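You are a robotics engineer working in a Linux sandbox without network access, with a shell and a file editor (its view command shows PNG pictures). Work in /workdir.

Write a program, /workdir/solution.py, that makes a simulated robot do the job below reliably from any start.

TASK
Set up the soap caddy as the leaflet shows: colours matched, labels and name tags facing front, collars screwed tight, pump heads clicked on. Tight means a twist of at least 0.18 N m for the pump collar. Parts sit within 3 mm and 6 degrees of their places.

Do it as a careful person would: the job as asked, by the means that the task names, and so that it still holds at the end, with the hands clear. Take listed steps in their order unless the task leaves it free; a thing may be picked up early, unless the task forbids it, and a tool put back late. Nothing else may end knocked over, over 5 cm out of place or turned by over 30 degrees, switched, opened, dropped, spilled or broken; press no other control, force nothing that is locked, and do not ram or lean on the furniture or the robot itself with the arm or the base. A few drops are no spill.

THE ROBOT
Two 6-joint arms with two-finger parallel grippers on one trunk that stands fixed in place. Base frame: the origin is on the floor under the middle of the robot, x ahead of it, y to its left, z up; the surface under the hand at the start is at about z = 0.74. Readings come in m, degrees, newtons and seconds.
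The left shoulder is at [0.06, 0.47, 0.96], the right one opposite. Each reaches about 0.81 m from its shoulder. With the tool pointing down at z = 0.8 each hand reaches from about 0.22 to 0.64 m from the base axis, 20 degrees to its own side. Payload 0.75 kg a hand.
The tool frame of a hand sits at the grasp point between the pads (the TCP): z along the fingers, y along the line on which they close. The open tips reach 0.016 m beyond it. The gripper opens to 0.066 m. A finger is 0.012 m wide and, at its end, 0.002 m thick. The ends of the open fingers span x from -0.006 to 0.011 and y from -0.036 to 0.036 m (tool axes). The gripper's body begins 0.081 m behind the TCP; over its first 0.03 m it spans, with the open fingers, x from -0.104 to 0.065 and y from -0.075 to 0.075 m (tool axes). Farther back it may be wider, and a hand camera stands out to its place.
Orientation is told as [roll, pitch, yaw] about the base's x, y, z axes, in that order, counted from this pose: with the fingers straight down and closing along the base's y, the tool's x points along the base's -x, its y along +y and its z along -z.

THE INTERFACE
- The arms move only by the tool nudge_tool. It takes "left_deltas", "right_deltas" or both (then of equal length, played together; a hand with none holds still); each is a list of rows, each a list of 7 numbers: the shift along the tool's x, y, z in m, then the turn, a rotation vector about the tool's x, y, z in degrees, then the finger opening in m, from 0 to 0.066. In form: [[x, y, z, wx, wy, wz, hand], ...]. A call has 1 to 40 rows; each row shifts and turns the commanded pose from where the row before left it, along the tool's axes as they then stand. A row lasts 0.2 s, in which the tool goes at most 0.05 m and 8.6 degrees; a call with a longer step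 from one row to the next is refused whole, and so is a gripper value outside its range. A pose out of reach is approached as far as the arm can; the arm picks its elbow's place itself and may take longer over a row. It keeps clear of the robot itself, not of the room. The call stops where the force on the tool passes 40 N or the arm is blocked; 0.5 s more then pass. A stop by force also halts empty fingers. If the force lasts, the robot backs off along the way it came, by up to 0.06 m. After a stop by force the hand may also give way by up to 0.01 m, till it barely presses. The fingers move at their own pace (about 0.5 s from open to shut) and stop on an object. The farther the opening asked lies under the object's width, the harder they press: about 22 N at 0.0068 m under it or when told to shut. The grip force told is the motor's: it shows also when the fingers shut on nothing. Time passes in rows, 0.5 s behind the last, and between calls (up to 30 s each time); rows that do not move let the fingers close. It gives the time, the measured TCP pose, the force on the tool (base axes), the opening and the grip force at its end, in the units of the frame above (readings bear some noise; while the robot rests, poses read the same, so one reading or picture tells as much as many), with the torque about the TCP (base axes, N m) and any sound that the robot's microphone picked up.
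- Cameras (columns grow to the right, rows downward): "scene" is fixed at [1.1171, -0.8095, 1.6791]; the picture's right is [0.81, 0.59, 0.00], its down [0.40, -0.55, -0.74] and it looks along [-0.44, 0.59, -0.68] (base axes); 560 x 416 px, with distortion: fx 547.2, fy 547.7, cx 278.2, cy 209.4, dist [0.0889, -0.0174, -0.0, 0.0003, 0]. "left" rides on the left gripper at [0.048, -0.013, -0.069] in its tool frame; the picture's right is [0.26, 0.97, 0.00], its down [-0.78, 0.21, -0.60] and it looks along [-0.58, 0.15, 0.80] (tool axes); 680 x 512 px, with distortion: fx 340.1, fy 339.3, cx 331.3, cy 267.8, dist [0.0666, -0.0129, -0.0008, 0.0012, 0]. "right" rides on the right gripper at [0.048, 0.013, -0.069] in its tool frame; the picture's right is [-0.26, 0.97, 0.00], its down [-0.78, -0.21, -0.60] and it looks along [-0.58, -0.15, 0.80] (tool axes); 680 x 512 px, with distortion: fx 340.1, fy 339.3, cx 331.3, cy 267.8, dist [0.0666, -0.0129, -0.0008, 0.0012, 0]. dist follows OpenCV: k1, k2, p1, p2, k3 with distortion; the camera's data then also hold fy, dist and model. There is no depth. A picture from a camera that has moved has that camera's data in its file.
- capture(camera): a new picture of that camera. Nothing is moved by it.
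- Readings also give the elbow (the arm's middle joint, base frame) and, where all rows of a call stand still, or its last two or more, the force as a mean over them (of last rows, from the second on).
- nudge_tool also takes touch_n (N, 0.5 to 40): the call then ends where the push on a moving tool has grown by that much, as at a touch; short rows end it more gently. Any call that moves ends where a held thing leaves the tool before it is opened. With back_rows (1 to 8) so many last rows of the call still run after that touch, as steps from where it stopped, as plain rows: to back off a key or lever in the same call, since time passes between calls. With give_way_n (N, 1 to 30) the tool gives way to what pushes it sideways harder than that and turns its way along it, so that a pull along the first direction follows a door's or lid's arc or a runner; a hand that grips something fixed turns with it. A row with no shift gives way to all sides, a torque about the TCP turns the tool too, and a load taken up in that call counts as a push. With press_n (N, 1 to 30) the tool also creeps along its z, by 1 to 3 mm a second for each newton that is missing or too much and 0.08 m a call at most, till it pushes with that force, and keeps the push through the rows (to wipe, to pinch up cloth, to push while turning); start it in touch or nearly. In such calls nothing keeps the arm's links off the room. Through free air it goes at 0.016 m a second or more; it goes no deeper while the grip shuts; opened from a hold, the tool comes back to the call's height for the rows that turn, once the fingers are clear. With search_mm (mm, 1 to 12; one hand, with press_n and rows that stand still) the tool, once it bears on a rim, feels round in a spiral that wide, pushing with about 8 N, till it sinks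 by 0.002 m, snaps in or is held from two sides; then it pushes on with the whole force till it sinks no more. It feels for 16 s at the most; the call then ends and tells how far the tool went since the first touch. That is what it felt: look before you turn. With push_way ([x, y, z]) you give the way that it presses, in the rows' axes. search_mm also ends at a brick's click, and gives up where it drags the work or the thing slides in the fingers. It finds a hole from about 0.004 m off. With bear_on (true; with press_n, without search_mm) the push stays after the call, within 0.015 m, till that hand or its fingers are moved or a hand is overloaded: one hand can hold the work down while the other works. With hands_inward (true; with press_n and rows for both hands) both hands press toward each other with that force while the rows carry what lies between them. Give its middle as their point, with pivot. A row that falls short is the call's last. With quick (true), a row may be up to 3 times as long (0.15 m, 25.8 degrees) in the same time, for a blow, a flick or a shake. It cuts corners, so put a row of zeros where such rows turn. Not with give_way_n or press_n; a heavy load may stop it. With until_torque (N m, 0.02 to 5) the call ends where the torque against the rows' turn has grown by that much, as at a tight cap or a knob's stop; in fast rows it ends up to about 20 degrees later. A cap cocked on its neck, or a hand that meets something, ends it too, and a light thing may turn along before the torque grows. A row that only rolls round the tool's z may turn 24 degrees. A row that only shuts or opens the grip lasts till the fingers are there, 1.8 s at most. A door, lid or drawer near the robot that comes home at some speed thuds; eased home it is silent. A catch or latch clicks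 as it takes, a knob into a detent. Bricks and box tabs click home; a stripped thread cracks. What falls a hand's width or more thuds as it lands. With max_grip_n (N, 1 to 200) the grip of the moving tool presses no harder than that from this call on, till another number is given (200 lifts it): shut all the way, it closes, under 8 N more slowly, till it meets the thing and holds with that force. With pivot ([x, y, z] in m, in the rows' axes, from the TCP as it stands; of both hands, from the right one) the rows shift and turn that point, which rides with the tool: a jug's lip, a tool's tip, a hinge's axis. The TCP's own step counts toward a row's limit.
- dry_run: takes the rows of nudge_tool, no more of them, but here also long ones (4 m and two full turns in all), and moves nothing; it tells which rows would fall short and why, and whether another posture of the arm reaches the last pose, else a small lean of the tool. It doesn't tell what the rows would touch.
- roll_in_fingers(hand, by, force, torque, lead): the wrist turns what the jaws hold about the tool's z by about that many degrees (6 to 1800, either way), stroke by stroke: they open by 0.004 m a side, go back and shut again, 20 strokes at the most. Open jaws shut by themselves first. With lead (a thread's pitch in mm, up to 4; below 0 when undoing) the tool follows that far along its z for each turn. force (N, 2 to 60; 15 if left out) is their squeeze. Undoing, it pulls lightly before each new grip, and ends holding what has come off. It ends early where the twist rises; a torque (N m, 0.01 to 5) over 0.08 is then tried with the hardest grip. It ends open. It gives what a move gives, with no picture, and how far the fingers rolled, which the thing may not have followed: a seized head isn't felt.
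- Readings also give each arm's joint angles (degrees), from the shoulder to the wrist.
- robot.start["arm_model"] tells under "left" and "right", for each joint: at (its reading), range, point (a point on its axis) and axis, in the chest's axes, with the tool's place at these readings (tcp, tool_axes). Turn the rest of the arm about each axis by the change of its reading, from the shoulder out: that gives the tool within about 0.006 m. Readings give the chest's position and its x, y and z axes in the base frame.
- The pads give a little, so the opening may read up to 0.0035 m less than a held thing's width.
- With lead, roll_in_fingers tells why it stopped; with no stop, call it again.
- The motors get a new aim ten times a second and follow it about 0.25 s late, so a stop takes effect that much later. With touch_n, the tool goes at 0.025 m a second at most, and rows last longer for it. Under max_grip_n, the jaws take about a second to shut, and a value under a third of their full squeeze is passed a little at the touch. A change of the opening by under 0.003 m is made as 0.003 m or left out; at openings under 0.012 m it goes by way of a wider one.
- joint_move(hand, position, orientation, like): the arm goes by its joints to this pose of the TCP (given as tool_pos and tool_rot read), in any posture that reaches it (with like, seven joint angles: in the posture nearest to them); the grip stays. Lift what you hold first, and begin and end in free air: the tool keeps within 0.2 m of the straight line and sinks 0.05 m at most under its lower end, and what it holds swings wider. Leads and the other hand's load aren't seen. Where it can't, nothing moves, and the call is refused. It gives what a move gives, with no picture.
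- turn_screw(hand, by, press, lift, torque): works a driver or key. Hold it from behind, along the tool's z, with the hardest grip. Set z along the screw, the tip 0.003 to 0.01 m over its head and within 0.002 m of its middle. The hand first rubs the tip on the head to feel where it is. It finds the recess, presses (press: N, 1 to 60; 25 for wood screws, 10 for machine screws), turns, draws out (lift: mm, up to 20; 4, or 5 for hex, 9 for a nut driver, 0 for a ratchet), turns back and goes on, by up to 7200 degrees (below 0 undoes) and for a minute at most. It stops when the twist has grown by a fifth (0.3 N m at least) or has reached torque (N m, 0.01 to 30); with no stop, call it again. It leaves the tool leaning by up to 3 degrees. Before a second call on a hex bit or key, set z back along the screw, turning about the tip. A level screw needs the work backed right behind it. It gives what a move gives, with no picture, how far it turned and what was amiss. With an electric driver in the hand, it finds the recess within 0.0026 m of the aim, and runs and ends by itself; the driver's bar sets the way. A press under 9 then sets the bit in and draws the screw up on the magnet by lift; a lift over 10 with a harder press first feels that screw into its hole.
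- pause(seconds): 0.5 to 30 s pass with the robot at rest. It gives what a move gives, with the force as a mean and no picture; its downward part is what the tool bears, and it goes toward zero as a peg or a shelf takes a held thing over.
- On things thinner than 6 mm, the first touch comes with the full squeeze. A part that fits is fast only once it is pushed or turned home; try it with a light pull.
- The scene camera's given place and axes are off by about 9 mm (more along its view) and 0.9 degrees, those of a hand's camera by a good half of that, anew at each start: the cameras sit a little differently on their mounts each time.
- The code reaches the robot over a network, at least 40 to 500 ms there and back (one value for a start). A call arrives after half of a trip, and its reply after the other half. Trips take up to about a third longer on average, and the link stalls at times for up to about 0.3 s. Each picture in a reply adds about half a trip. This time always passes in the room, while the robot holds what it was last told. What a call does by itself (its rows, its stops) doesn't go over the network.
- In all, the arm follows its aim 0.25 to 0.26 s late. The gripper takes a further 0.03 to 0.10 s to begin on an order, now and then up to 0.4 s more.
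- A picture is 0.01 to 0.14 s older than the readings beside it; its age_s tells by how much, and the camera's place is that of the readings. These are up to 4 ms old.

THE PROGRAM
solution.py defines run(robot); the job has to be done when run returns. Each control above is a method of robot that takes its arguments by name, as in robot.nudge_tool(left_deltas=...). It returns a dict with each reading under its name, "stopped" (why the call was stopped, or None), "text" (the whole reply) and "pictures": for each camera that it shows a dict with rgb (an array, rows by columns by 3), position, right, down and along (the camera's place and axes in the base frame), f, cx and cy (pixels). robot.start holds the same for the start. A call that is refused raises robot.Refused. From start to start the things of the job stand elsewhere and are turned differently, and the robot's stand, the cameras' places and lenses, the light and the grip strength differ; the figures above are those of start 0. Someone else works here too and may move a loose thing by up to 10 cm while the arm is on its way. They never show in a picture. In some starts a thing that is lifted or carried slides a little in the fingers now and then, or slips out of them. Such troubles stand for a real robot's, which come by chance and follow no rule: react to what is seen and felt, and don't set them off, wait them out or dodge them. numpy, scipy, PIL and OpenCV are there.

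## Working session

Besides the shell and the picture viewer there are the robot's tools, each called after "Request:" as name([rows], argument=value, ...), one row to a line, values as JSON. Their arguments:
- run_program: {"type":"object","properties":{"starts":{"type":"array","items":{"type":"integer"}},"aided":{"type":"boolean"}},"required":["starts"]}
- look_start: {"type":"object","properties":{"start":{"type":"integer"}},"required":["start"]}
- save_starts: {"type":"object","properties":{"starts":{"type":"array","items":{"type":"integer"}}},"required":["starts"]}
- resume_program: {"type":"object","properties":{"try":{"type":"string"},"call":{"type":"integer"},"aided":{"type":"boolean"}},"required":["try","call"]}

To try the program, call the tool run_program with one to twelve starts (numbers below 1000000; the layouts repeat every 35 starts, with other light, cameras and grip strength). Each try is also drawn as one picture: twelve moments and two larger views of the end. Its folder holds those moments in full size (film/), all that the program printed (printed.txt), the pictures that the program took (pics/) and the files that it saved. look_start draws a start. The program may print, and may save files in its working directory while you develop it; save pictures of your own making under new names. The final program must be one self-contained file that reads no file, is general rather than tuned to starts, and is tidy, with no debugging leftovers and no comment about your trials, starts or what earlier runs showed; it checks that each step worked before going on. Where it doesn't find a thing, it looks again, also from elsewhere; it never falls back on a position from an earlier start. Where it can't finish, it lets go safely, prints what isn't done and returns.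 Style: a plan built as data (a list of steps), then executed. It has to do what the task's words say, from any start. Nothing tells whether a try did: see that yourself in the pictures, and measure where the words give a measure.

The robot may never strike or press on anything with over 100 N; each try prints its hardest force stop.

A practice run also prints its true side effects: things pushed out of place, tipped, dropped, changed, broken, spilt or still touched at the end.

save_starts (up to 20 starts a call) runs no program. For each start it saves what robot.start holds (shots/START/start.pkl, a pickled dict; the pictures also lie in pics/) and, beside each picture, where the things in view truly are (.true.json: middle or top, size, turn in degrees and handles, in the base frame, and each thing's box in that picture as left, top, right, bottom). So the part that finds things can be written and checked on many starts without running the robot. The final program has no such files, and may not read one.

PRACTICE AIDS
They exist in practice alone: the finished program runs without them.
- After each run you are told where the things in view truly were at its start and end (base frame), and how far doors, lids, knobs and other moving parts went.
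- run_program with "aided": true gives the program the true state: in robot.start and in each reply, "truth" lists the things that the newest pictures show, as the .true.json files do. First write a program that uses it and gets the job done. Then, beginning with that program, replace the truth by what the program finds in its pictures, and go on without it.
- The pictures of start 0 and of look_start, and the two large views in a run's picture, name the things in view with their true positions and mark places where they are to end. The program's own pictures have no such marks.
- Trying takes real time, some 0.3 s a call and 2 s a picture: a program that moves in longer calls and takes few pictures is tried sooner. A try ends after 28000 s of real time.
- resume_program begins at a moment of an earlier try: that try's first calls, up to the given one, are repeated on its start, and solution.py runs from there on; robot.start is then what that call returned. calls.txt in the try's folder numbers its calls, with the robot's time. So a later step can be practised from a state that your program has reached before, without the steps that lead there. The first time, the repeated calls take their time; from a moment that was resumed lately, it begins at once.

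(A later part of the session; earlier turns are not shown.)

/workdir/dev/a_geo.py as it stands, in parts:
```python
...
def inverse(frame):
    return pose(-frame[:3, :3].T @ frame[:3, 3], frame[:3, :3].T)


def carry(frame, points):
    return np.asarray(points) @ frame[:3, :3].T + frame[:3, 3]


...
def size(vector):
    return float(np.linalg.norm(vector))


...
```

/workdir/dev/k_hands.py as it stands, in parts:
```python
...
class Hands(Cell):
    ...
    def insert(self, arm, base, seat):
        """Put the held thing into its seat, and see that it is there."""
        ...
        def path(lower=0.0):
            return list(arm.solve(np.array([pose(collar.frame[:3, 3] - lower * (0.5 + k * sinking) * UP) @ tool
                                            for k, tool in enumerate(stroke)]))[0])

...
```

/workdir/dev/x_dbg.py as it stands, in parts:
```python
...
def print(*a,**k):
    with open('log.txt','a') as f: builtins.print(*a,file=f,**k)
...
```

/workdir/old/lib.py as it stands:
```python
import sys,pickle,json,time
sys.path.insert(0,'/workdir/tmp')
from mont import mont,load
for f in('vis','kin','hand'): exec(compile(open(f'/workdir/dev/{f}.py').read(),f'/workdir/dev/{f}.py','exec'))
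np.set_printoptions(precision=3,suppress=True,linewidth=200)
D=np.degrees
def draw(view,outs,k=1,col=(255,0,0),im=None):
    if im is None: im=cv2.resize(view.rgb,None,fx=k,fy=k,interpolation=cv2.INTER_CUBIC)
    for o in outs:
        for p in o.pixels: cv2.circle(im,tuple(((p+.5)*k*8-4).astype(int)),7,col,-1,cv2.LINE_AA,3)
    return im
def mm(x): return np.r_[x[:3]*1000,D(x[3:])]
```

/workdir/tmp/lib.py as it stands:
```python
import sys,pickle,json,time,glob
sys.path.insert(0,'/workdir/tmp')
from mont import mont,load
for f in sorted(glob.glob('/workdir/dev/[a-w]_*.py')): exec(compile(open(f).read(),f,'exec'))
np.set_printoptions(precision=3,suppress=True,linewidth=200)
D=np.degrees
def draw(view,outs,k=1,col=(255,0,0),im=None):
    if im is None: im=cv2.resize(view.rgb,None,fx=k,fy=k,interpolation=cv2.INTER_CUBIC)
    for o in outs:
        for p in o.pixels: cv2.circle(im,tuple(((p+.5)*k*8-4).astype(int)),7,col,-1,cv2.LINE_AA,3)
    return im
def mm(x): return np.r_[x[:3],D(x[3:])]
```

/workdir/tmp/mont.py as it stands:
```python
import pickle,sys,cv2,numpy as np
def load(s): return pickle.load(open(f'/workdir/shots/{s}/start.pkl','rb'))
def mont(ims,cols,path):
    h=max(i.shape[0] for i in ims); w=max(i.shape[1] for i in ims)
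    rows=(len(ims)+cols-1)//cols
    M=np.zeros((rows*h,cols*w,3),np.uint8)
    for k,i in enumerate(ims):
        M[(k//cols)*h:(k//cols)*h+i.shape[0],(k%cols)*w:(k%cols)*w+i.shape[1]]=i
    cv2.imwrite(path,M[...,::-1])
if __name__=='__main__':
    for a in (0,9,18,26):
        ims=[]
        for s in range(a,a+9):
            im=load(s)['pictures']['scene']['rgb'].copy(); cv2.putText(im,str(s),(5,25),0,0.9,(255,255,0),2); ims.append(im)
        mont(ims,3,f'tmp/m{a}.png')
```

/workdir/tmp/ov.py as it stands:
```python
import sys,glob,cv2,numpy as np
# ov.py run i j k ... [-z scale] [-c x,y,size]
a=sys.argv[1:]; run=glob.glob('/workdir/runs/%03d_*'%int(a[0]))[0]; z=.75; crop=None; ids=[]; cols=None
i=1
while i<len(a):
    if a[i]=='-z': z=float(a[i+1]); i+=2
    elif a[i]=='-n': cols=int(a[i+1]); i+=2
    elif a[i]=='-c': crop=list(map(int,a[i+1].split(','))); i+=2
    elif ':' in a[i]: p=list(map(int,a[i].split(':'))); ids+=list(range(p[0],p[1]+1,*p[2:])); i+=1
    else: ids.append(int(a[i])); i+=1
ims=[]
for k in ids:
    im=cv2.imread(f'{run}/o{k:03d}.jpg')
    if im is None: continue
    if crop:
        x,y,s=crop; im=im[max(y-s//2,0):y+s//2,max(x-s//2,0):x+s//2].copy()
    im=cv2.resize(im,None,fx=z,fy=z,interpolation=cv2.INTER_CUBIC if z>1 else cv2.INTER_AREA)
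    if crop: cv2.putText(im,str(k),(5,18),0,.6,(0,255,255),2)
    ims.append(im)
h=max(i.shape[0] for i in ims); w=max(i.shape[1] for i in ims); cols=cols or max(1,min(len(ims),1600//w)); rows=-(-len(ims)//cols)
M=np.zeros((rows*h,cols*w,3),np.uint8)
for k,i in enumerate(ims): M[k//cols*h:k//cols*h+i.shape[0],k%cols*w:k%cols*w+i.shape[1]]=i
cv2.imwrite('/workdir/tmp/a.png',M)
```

```bash
cd /workdir && cut -c1-220 runs/044_start7/log.txt | grep -v "look.*\(sighted\|take\)" 
```

```text
== teal clip right lean 6 az 180 down w21.8 cost 0.03 [-36.87 -74.45 131.85]
   look 4 held [0.73, 0.75, 0.77] [-2.95 -1.1   1.5   2.9   1.83 -0.67]
   look 5 held [0.77, 0.73, 0.71] [-3.   -1.08  1.51  2.58  1.66 -0.7 ]
   look 6 line_up tool [ 0.02  0.2  -0.18  0.04 -0.01 -0.03] r caddy:0.73 teal clip:0.76 teal bottle:0.46 0.2s
      own [26.37 -0.76  2.06  0.33 -1.04 -0.37] [-3.11 -1.13  1.74  2.61  1.06 -0.72] truth-belief [-2.11  1.47  2.99]
   look 7 line_up tool [ 0.16 -0.58 -0.2  -0.02 -0.16  0.02] l caddy:0.72 teal clip:0.89 0.3s
      obs [23.37 -0.72  4.5   1.14 -0.28 -0.45] [-0.53 -1.   -1.08  1.81  1.84 -0.55] truth-belief [ 0.75  1.35 -0.28]
      slid [-4.62  0.61  2.55  0.02 -0.27 -0.05] t=1219.9 F=[ 5.   6.6 -0.9] M=[-0.08  0.12 -0.01] w=20.9/27.2
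   look 8 held [0.55, 0.77, 0.77] [-2.26 -0.57  0.92  0.64  1.63 -0.5 ]
      home [ 0.17  0.62 -0.47  1.18 -0.13 -0.07] t=1221.5 F=[-3.7 -2.9 -0.2] M=[ 0.02 -0.05  0.01] w=20.9/26.5
      relaxed 
      opened 
   seated [ 0.49  0.74 -0.    0.    0.   -1.02] truth-belief [ 0.16 -0.03  0.41] 591 
== orange clip right lean 24 az 180 down w21.8 cost 0.34 [-33.95  -1.82 131.8 ]
   look 13 held [0.77, 0.83, 0.77] [-0.09 -0.07 -0.3  -0.71  5.38  0.55]
   look 14 held [0.77, 0.75, 0.7] [-0.16 -0.03 -0.43 -0.94  5.81  0.59]
   look 15 line_up tool [ 0.29  0.   -0.28  0.02 -0.05  0.02] r caddy:0.88 pump:0.42 teal bottle:0.38 orange clip:0.77 0.6s
      own [25.38 -0.14  0.38  0.71  0.29  0.2 ] [ 0.07  0.1  -0.88 -1.32  6.07  0.72] truth-belief [-0.31 -0.16 -0.32]
   look 16 line_up tool [-0.18 -0.24  0.4  -0.05 -0.1  -0.06] l caddy:0.81 orange clip:0.77 0.3s
      obs [25.29 -0.25 -0.49  0.47 -1.67 -0.08] [ 0.57  0.02 -0.16 -0.98  4.11  0.85] truth-belief [-0.02 -0.15  0.34]
      slid [-3.47  0.53  3.01 -0.21 -0.03 -0.25] t=1267.3 F=[ 4.1  7.  -1.3] M=[-0.07  0.12 -0.05] w=20.9/27.1
   look 17 held [0.55, 0.8, 0.81] [-1.1  -0.32  2.41 -3.62  3.26  0.95]
      home [ 2.09 -0.11 -0.08  2.32 -0.99  0.51] t=1269.1 F=[-1.8 -2.8  2.1] M=[-0.12  0.01 -0.06] w=20.9/26.9
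      relaxed 
      opened 
   seated [ 0.22  0.17 -0.01 -0.    0.   -0.12] truth-belief [-0.56  0.27  0.18] 618 
== head left lean 36 az 150 down w23.6 cost 1.68 [-35.87 -74.47 144.4 ]
   look 22 held [0.9, 0.86, 0.81] [-0.56 -0.01 -0.36 -0.17  0.13 -0.29]
   look 23 held [0.88, 0.87, 0.83] [-0.53 -0.02 -0.38 -0.44  0.04 -0.66]
   look 24 line_up tool [-0.11  0.06 -0.08 -0.01  0.05  0.05] l head:0.84 0.2s
      own [-1.36 -0.95 20.9  -0.64  0.45  0.55] [-0.56 -0.03 -0.32 -0.7  -0.02 -0.94] truth-belief [-0.1  -0.25  0.21]
   look 25 line_up tool [ 0.7  -0.18 -0.08 -0.11 -0.18 -0.01] r caddy:0.80 head:0.63 0.3s
      obs [-0.85 -1.25 20.84 -1.11 -1.32  1.63] [-0.92  0.08 -0.07 -2.01 -1.66 -1.17] truth-belief [ 0.17 -0.35 -0.18]
      reach [ 0.41 -0.98 17.49 -0.09 -0.43  0.11]
      down [ 0.3  -0.96 12.31 -0.19  0.02  0.06]
      press 3 [ 0.32 -0.13  5.6  -0.26  0.01 -0.  ] t=1317.3 F=[ 3.1 -5.   8.8] M=[0.06 0.07 0.07] w=23.9/26.8 cl-2:88 cl-73:88 co-2:-52 co-73:-39 he-74:87 pu-2:-165 pu-73:151 pu70:-103
      press 6 [-0.06  0.14  4.58 -0.23 -0.06 -0.06] t=1318.7 F=[ 0.   1.2 11.9] M=[-0.15 -0.12 -0.01] w=23.9/26.9 cl-2:88 cl-74:88 co-2:-52 co-73:-39 he-74:86 pu-2:-165 pu-73:151 pu70:-103
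      ! 1320.0 ['heard: snap']
      press 9 [-0.56  0.95  0.65  0.07  0.1  -0.09] t=1320.0 F=[ 1.4 -1.2 15. ] M=[-0.19 -0.16 -0.03] w=23.9/26.8 cl-2:88 cl-73:88 co-2:-52 co-73:-39 he-74:86 pu-2:-165 pu-73:151 pu71:-103
      relaxed cl-2:88 cl-73:88 co-2:-52 co-73:-39 he-73:86 pu-2:-165 pu-73:151 pu70:-103
      opened cl-2:88 cl-74:88 co-2:-52 co-73:-39 he-74:87 pu-2:-165 pu-73:151 pu71:-103
   seated [ 0.01  0.61  0.   -0.   -0.01 -1.85] truth-belief [-0.93  0.78  0.98] 652 cl-2:88 cl-74:88 co-2:-52 co-73:-39 he-74:87 pu-2:-165 pu-73:151 pu71:-103
== head left lean 24 az 140 up w23.6 cost 0.33 [-34.23  -2.11 144.97]
   look 30 held [0.95, 0.94, 0.9] [ 0.82 -0.06  0.25  0.    1.83  1.3 ]
   look 31 held [0.96, 0.95, 0.91] [ 0.94 -0.1   0.4   0.38  2.55  1.25]
   look 32 line_up tool [ 0.16 -0.17  0.03 -0.05 -0.02 -0.02] l caddy:0.83 head:0.95 0.3s
      own [-0.92  1.28 18.08  0.38 -0.51  0.43] [ 1.   -0.1   0.52  0.65  3.17  1.21] truth-belief [0.1  0.6  0.27]
   look 33 line_up tool [ 0.4   0.04 -0.18 -0.01  0.11 -0.09] r caddy:0.84 head:0.51 0.3s
      obs [-1.29  1.52 17.82  0.98  0.69  0.4 ] [ 0.46 -0.11  0.59  0.58  1.85  1.23] truth-belief [0.34 0.51 0.81]
      reach [ 0.45  0.68 16.26  0.39  0.31 -0.13]
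      down [ 0.69 -0.23 12.9  -0.25  0.1   0.4 ]
      press 3 [-0.23  0.92  9.6  -0.12  0.15  0.39] t=1370.4 F=[ 4.4 -6.9  1.8] M=[-0.08 -0.06 -0.05] w=24.4/26.7 cl-1:87 cl-74:88 co-1:-52 co-73:-39 co70:17 he-2:87 he-74:87 pu-1:-165 pu71:-103
      press 6 [-1.01  1.42  9.09 -0.    0.28  0.45] t=1371.8 F=[ 1.3 -2.8  3. ] M=[-0.08 -0.07 -0.02] w=24.4/27.2 cl-1:88 cl-74:88 co-73:-39 co0:-52 co70:17 he-1:87 he-74:87 pu-1:-164 pu71:-103
      press 9 [-2.29  1.89  8.64  0.27  0.49  0.51] t=1373.2 F=[-2.3  3.8  4.3] M=[-0.08 -0.05  0.  ] w=24.4/26.9 cl-74:88 cl0:88 co-73:-39 co0:-52 co70:17 he-1:87 he-74:87 pu0:-164 pu71:-103
      press 12 [-1.2   0.6   5.47  0.51  0.54  0.55] t=1374.6 F=[-2.1  1.9  7.3] M=[-0.14 -0.09  0.01] w=24.4/27.1 cl-2:88 cl-74:88 co-1:-51 co-73:-39 co70:17 he-2:87 he-74:87 pu-1:-164 pu71:-103
      press 15 [-0.02  0.8   2.03  0.75  0.8   0.58] t=1375.9 F=[-2.6  3.2 11.8] M=[-0.07 -0.14 -0.03] w=23.2/27.1 cl-3:87 cl-74:88 co-2:-51 co-73:-39 co70:17 he-2:87 he-74:87 pu-1:-164 pu71:-103
      ! 1377.3 ['heard: snap']
      press 18 [-0.19  0.87 -2.3   1.    1.01  0.55] t=1377.3 F=[ 1.1  0.2 16.6] M=[ 0.02 -0.04  0.03] w=23.2/26.9 cl-2:87 cl-74:88 co-2:-51 co-73:-39 co70:17 he-2:87 he-74:87 pu-1:-164 pu71:-103
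      relaxed cl-3:87 cl-74:88 co-2:-51 co-73:-39 co70:17 he-2:87 he-74:87 pu-2:-164 pu71:-103
      opened cl-3:87 cl-73:88 co-2:-51 co-73:-39 co70:17 he-3:87 he-74:87 pu-2:-164 pu71:-103
   seated [ 0.26  0.15 -0.01 -0.    0.    0.32] truth-belief [ 0.83 -0.24  0.48] 690 cl-3:87 cl-73:88 co-2:-51 co-73:-39 co70:17 he-3:87 he-74:87 pu-2:-164 pu71:-103
right lean 18 az 193 up w23.6 cost 0.09
   look 35 run tool [ 0.24 -0.13 -0.59 -0.04  0.01  0.08] r caddy:0.77 0.3s
cl-3:87 cl-74:88 co-2:-51 co-73:-39 co70:17 he-3:87 he-74:87 pu71:-103 t=1411.6 F=[ 1.   0.8 -0.2] M=[ 0.17 -0.02  0.09] w=23.7/26.7
4 cl-2:88 cl-73:88 co-2:-50 co-73:-39 co70:17 he-1:91 he-74:87 pu71:-103 t=1414.0 F=[ 3.5  6.3 -0.2] M=[-0.1   0.09 -0.05] w=23.7/27.1
8 cl-3:88 cl-73:88 co-2:-50 co-73:-39 co70:17 he-1:95 he-74:87 pu71:-103 t=1416.1 F=[ 4.7  7.5 -0.5] M=[-0.12  0.02 -0.06] w=23.7/27.0
12 cl-2:88 cl-73:88 co-2:-50 co-73:-39 co70:17 he-74:87 he1:99 pu71:-103 t=1418.3 F=[ 0.4  2.7 -0.6] M=[ 0.12 -0.1   0.01] w=23.7/26.7
6 cl-2:86 cl-73:88 co-2:-53 co-73:-39 co70:17 he-74:87 he0:94 pu71:-103 t=1421.1 F=[-3.7 -6.4  0.5] M=[0.13 0.02 0.06] w=23.7/26.6
0 cl-2:85 cl-73:88 co-1:-53 co-73:-39 co70:17 he-1:87 he-74:87 pu71:-103 t=1423.7 F=[-1.7 -2.2  0.1] M=[-0.02  0.1  -0.01] w=23.7/27.0
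-6 cl-3:85 cl-74:88 co-2:-53 co-73:-39 co70:17 he-3:82 he-74:87 pu71:-103 t=1426.2 F=[-3.7 -6.1  0.1] M=[ 0.08 -0.03  0.03] w=23.7/26.6
cl-3:86 cl-73:88 co-2:-53 co-73:-39 co70:17 he-3:82 he-74:87 pu71:-103
   look 36 run tool [ 0.35 -0.08  0.18  0.03 -0.03  0.04] r caddy:0.76 0.3s
[  0.31   0.39 136.89  -0.02   0.    -0.35]
```

```bash
cd /workdir && python3 tmp/ov.py 044 26 34 36 -n 3 -c 330,240,360 -z 1.4
```

```text
(no output)
```

View /workdir/tmp/a.png

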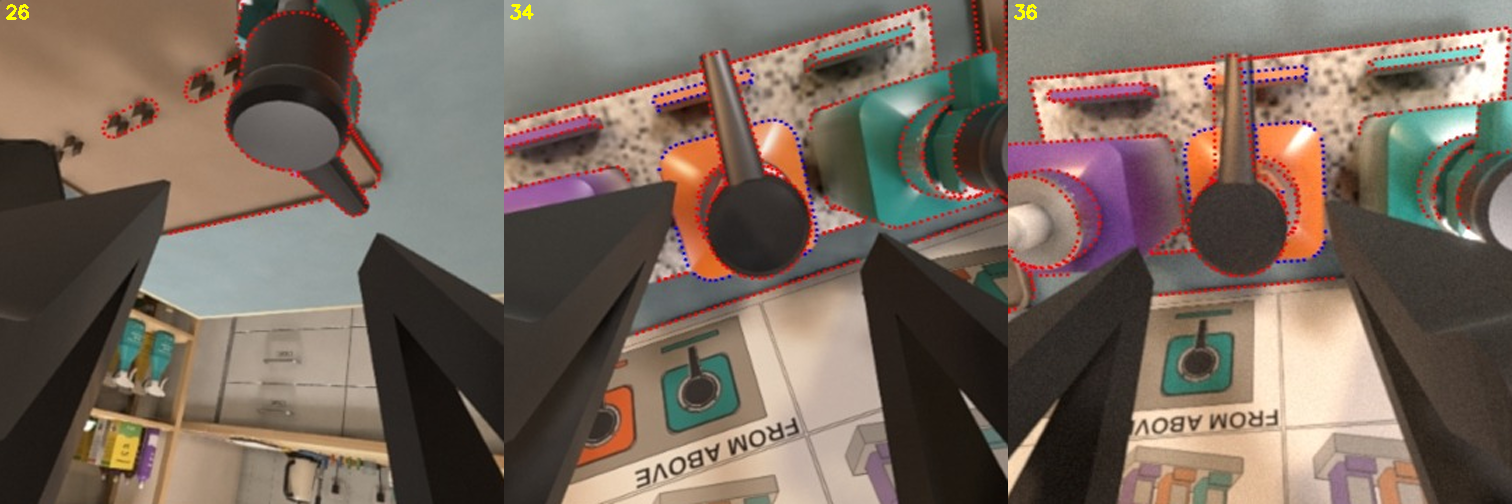

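```bash
cd /workdir && python3 - <<'E'
import cv2,numpy as np
rows=[]
for s in (8,22,17):
    r=[cv2.resize(cv2.imread(f'shots/{s}/pics/000_{c}.png'),(480,360),interpolation=cv2.INTER_AREA) for c in ('scene','left','right')]
    rows.append(np.hstack(r))
cv2.imwrite('tmp/a.png',np.vstack(rows))
E
```

```text
(no output)
```

View /workdir/tmp/a.png

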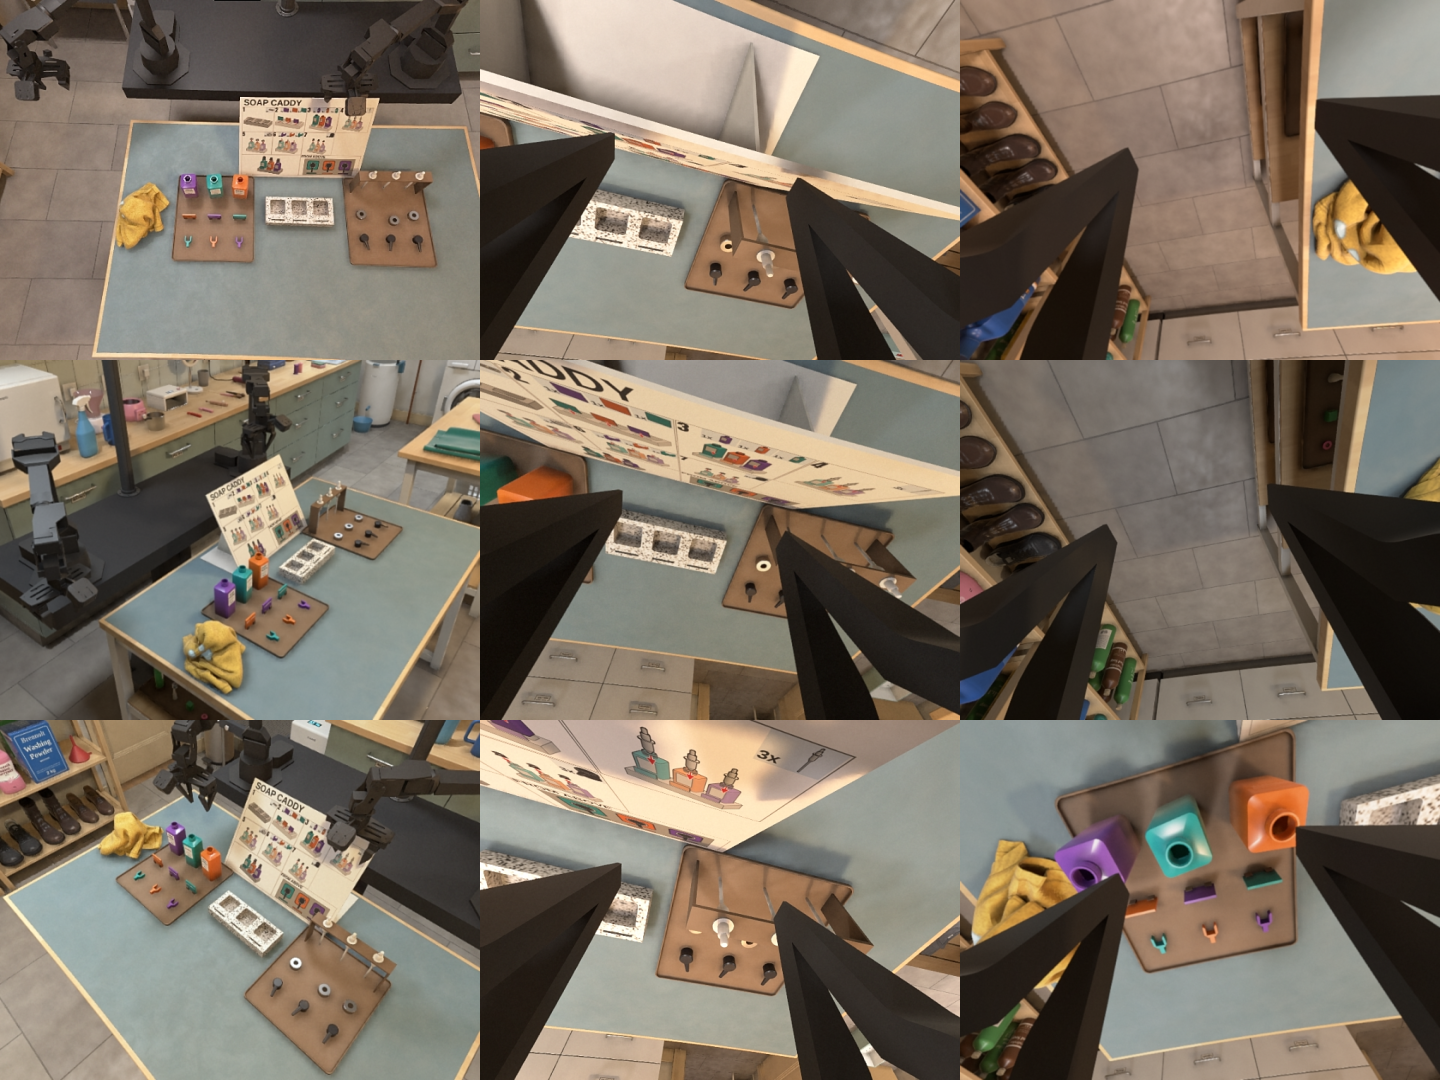

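```bash
cd /workdir && grep -n "look" runs/040_start7/log.txt runs/040_start7/printed.txt 2>/dev/null | head -40 | cut -c1-110; python3 tmp/ov.py 040 16:27 -n 4 -z 0.56
```

```text
runs/040_start7/log.txt:1:   look 1 see tool [-1.55  4.12  0.28  1.25 -2.4  -2.51] r  0.3s
runs/040_start7/log.txt:2:   look 2 see tool [-0.34  0.18 -1.13 -0.02  0.12  0.14] r  0.2s
runs/040_start7/log.txt:3:   look 3 see tool [-0.76  1.13  2.07  0.17  0.09 -0.1 ] r caddy:0.84 0.4s
runs/040_start7/log.txt:4:   look 4 see tool [1.45 0.42 1.61 0.28 0.29 0.  ] r caddy:0.72 orange clip:0.48 0.2
runs/040_start7/log.txt:5:   look 5 see tool [ 3.7   1.3  -2.74  2.   -1.12 -1.26] l caddy:0.32 0.7s
runs/040_start7/log.txt:6:   look 6 see tool [ 1.67  0.56  1.85 -0.43 -0.29  0.46] l caddy:0.80 0.3s
runs/040_start7/log.txt:7:   look 7 see tool [-0.05  1.59 -0.09  0.18 -0.2  -0.02] l caddy:0.80 0.2s
runs/040_start7/log.txt:8:   look 8 see tool [ 0.21  0.4  -0.17  0.14  0.02 -0.03] l caddy:0.76 0.2s
runs/040_start7/log.txt:10:   look 9 sighted tool [ 0.38  0.23 -0.31  0.04 -0.24  0.  ] r caddy:0.84 0.1s
runs/040_start7/log.txt:12:   look 10 locate tool [ 1.04  0.08  0.06 -0.07 -0.06 -0.01] r teal bottle:0.00 cad
runs/040_start7/log.txt:14:   look 11 sighted tool [-0.57 -0.07  0.05 -0.2  -0.08 -0.1 ] l caddy:0.85 0.1s
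runs/040_start7/log.txt:16:   look 12 locate tool [ 0.05  0.08  0.08 -0.08  0.18 -0.06] l caddy:0.87 0.3s
runs/040_start7/log.txt:20:   look 13 sighted tool [-0.28  0.33 -0.74  0.07 -0.18 -0.12] r  0.1s
runs/040_start7/log.txt:21:   look 14 sighted tool [ 0.38  0.06 -0.32  0.01  0.   -0.04] r  0.1s
runs/040_start7/log.txt:22:   look 15 take tool [ 0.23 -0.16 -0.22 -0.04 -0.   -0.03] r  0.1s
runs/040_start7/log.txt:23:   look 16 held [1.0, 0.96, 0.92] [ 0.26 -0.08  0.07  0.3  -0.25 -0.45]
runs/040_start7/log.txt:24:   look 17 held [0.96, 0.93, 0.88] [ 0.02 -0.36  0.4   0.65 -0.1   0.06]
runs/040_start7/log.txt:25:   look 18 line_up tool [ 0.05 -0.04  0.13  0.01  0.01 -0.01] r caddy:0.82 purple t
runs/040_start7/log.txt:27:   look 19 line_up tool [ 0.38 -0.17  0.44 -0.05  0.26 -0.21] l caddy:0.82 purple t
runs/040_start7/log.txt:30:   look 20 held [0.98, 0.94, 0.9] [ 0.21  0.07 -0.62  0.28 -0.24 -0.1 ]
runs/040_start7/log.txt:32:   look 21 sighted tool [ 0.06  0.05  0.37  0.04 -0.01  0.04] r caddy:0.88 0.1s
runs/040_start7/log.txt:35:   look 22 sighted tool [ 0.16 -0.1  -0.02 -0.1   0.03  0.06] l caddy:0.85 tray:0.0
runs/040_start7/log.txt:36:   look 23 sighted tool [ 0.21  0.17  0.19  0.01 -0.07  0.02] l caddy:0.82 0.1s
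runs/040_start7/log.txt:37:   look 24 take tool [ 0.26 -0.13  0.2  -0.01 -0.07 -0.01] l caddy:0.74 0.1s
runs/040_start7/log.txt:38:   look 25 held [0.98, 0.91, 0.89] [ 1.03 -0.25 -0.03  0.3  -0.36  0.6 ]
runs/040_start7/log.txt:39:   look 26 held [0.96, 0.94, 0.86] [ 0.76 -0.28  0.11  0.23 -0.79  0.8 ]
runs/040_start7/log.txt:40:   look 27 line_up tool [-0.02  0.08  0.16  0.02 -0.01 -0.04] l caddy:0.80 purple t
runs/040_start7/log.txt:42:   look 28 line_up tool [ 1.06  0.22 -0.05 -0.19  0.21  0.59] r caddy:0.81 tray:0.4
runs/040_start7/log.txt:45:   look 29 held [0.81, 0.93, 0.87] [ 0.12  0.34  2.55  0.06 -1.14  0.45]
runs/040_start7/log.txt:46:   look 30 line_up tool [ 0.13  0.07 -0.07  0.   -0.03  0.01] l caddy:0.81 purple t
runs/040_start7/log.txt:48:   look 31 line_up tool [ 0.38 -0.46  0.05 -0.07  0.13  0.03] r caddy:0.76 pump:0.2
runs/040_start7/log.txt:51:   look 32 held [0.99, 0.96, 0.89] [ 0.66 -0.03 -1.21 -0.19 -1.56  0.14]
runs/040_start7/log.txt:53:   look 33 sighted tool [ 0.95 -0.53  0.37 -0.17 -0.32  0.06] l caddy:0.82 0.1s
runs/040_start7/log.txt:56:   look 34 sighted tool [ 0.38  0.03  0.04 -0.11 -0.07  0.05] r teal bottle:0.44 0.
runs/040_start7/log.txt:57:   look 35 sighted tool [ 0.33  0.19 -0.46  0.01 -0.07 -0.08] r teal bottle:0.49 0.
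runs/040_start7/log.txt:58:   look 36 take tool [ 0.08 -0.09  0.09 -0.05 -0.02  0.05] r  0.1s
runs/040_start7/log.txt:59:   look 37 held [0.9, 0.86, 0.84] [-1.29  0.16  0.84 -0.22 -0.12 -0.27]
runs/040_start7/log.txt:60:   look 38 held [0.94, 0.94, 0.9] [-1.74 -0.27  1.2   0.46 -0.56  0.09]
runs/040_start7/log.txt:61:   look 39 line_up tool [-0.21  0.04 -0.22 -0.    0.03  0.08] r caddy:0.81 orange t
runs/040_start7/log.txt:63:   look 40 line_up tool [-0.48 -0.11 -0.41  0.04 -0.13 -0.2 ] l caddy:0.79 orange t
```

View /workdir/tmp/a.png

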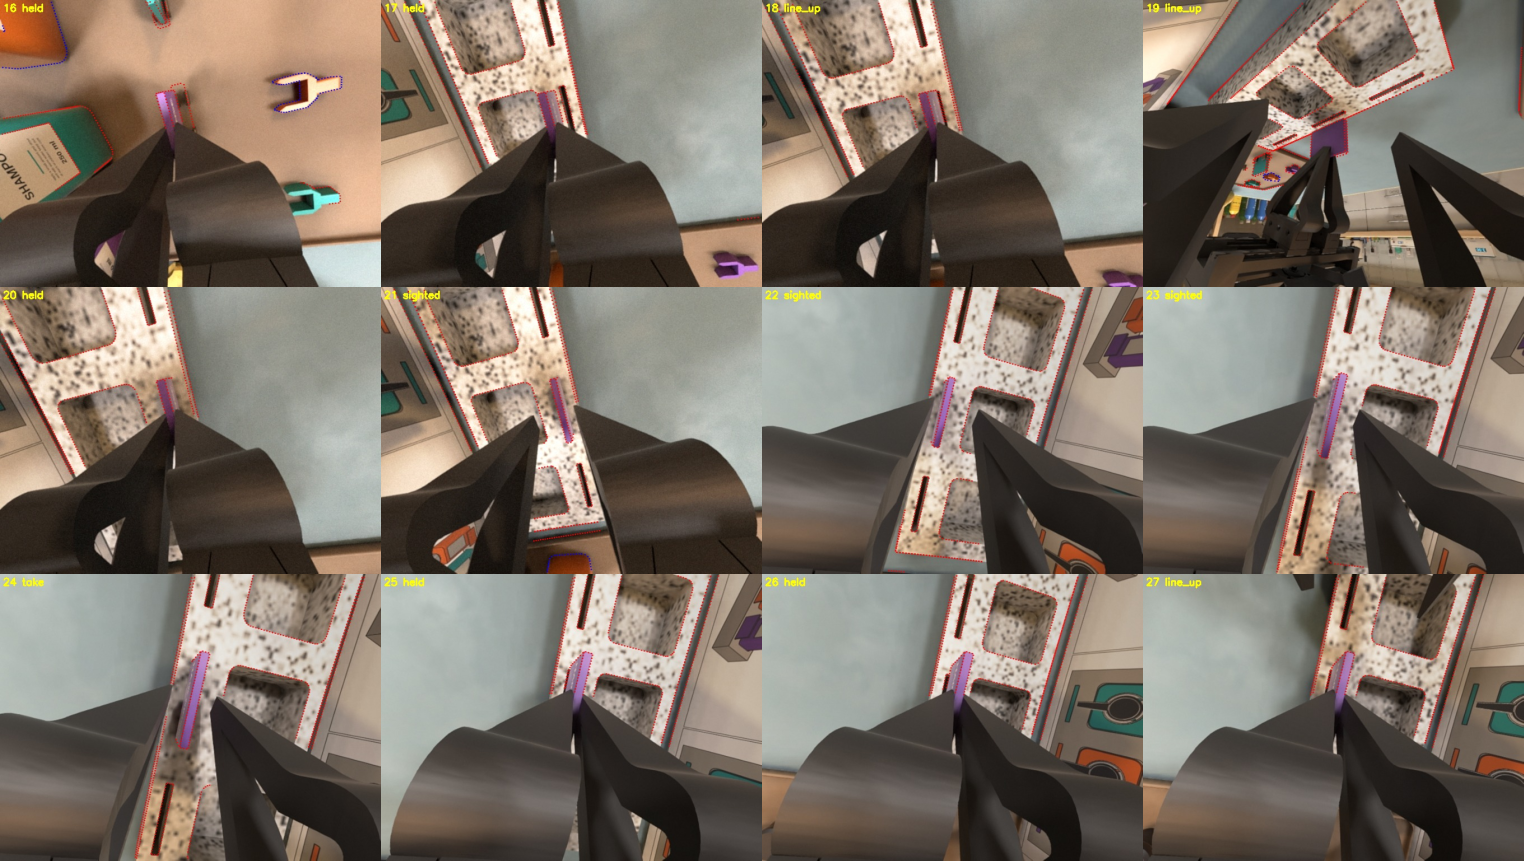

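```bash
cd /workdir && python3 - <<'E'
import cv2,numpy as np,json,pickle,sys
sys.path.insert(0,'tmp')
from lib import *
# find looks in run 040 which see a tag's front face most squarely
f=open('runs/040_start7/looks.pkl','rb'); L=[]
while True:
    try: L.append(pickle.load(f))
    except EOFError: break
c=[]
for l in L:
    for k,col,T,m,h in l['things']:
        if k=='tag' and m and m>.6:
            e=inverse(T)[:3,3]-[0,0,25]; c.append((e[0]/size(e)**2*100,l['n'],col,T))
c.sort(key=lambda x:-x[0]); ims=[]
for s,n,col,T in c[:6]:
    p=carry(T,(0,0,22)); u=p[:2]/p[2]*340+[331,268]; im=cv2.imread(f'runs/040_start7/o{n:03d}.jpg'); print(round(s,2),n,col,u)
    ims.append(cv2.warpAffine(im,np.array([[4,0,240-4*u[0]],[0,4,240-4*u[1]]]),(480,480),flags=cv2.INTER_CUBIC))
cv2.imwrite('tmp/a.png',np.vstack([np.hstack(ims[:3]),np.hstack(ims[3:])]))
E
```

```text
0.21 79 purple [232.985 417.022]
0.18 97 teal [522.097 515.454]
0.18 27 purple [339.173 227.509]
0.18 30 purple [339.375 226.397]
0.17 15 purple [310.954 236.291]
0.17 36 orange [310.881 235.736]
```

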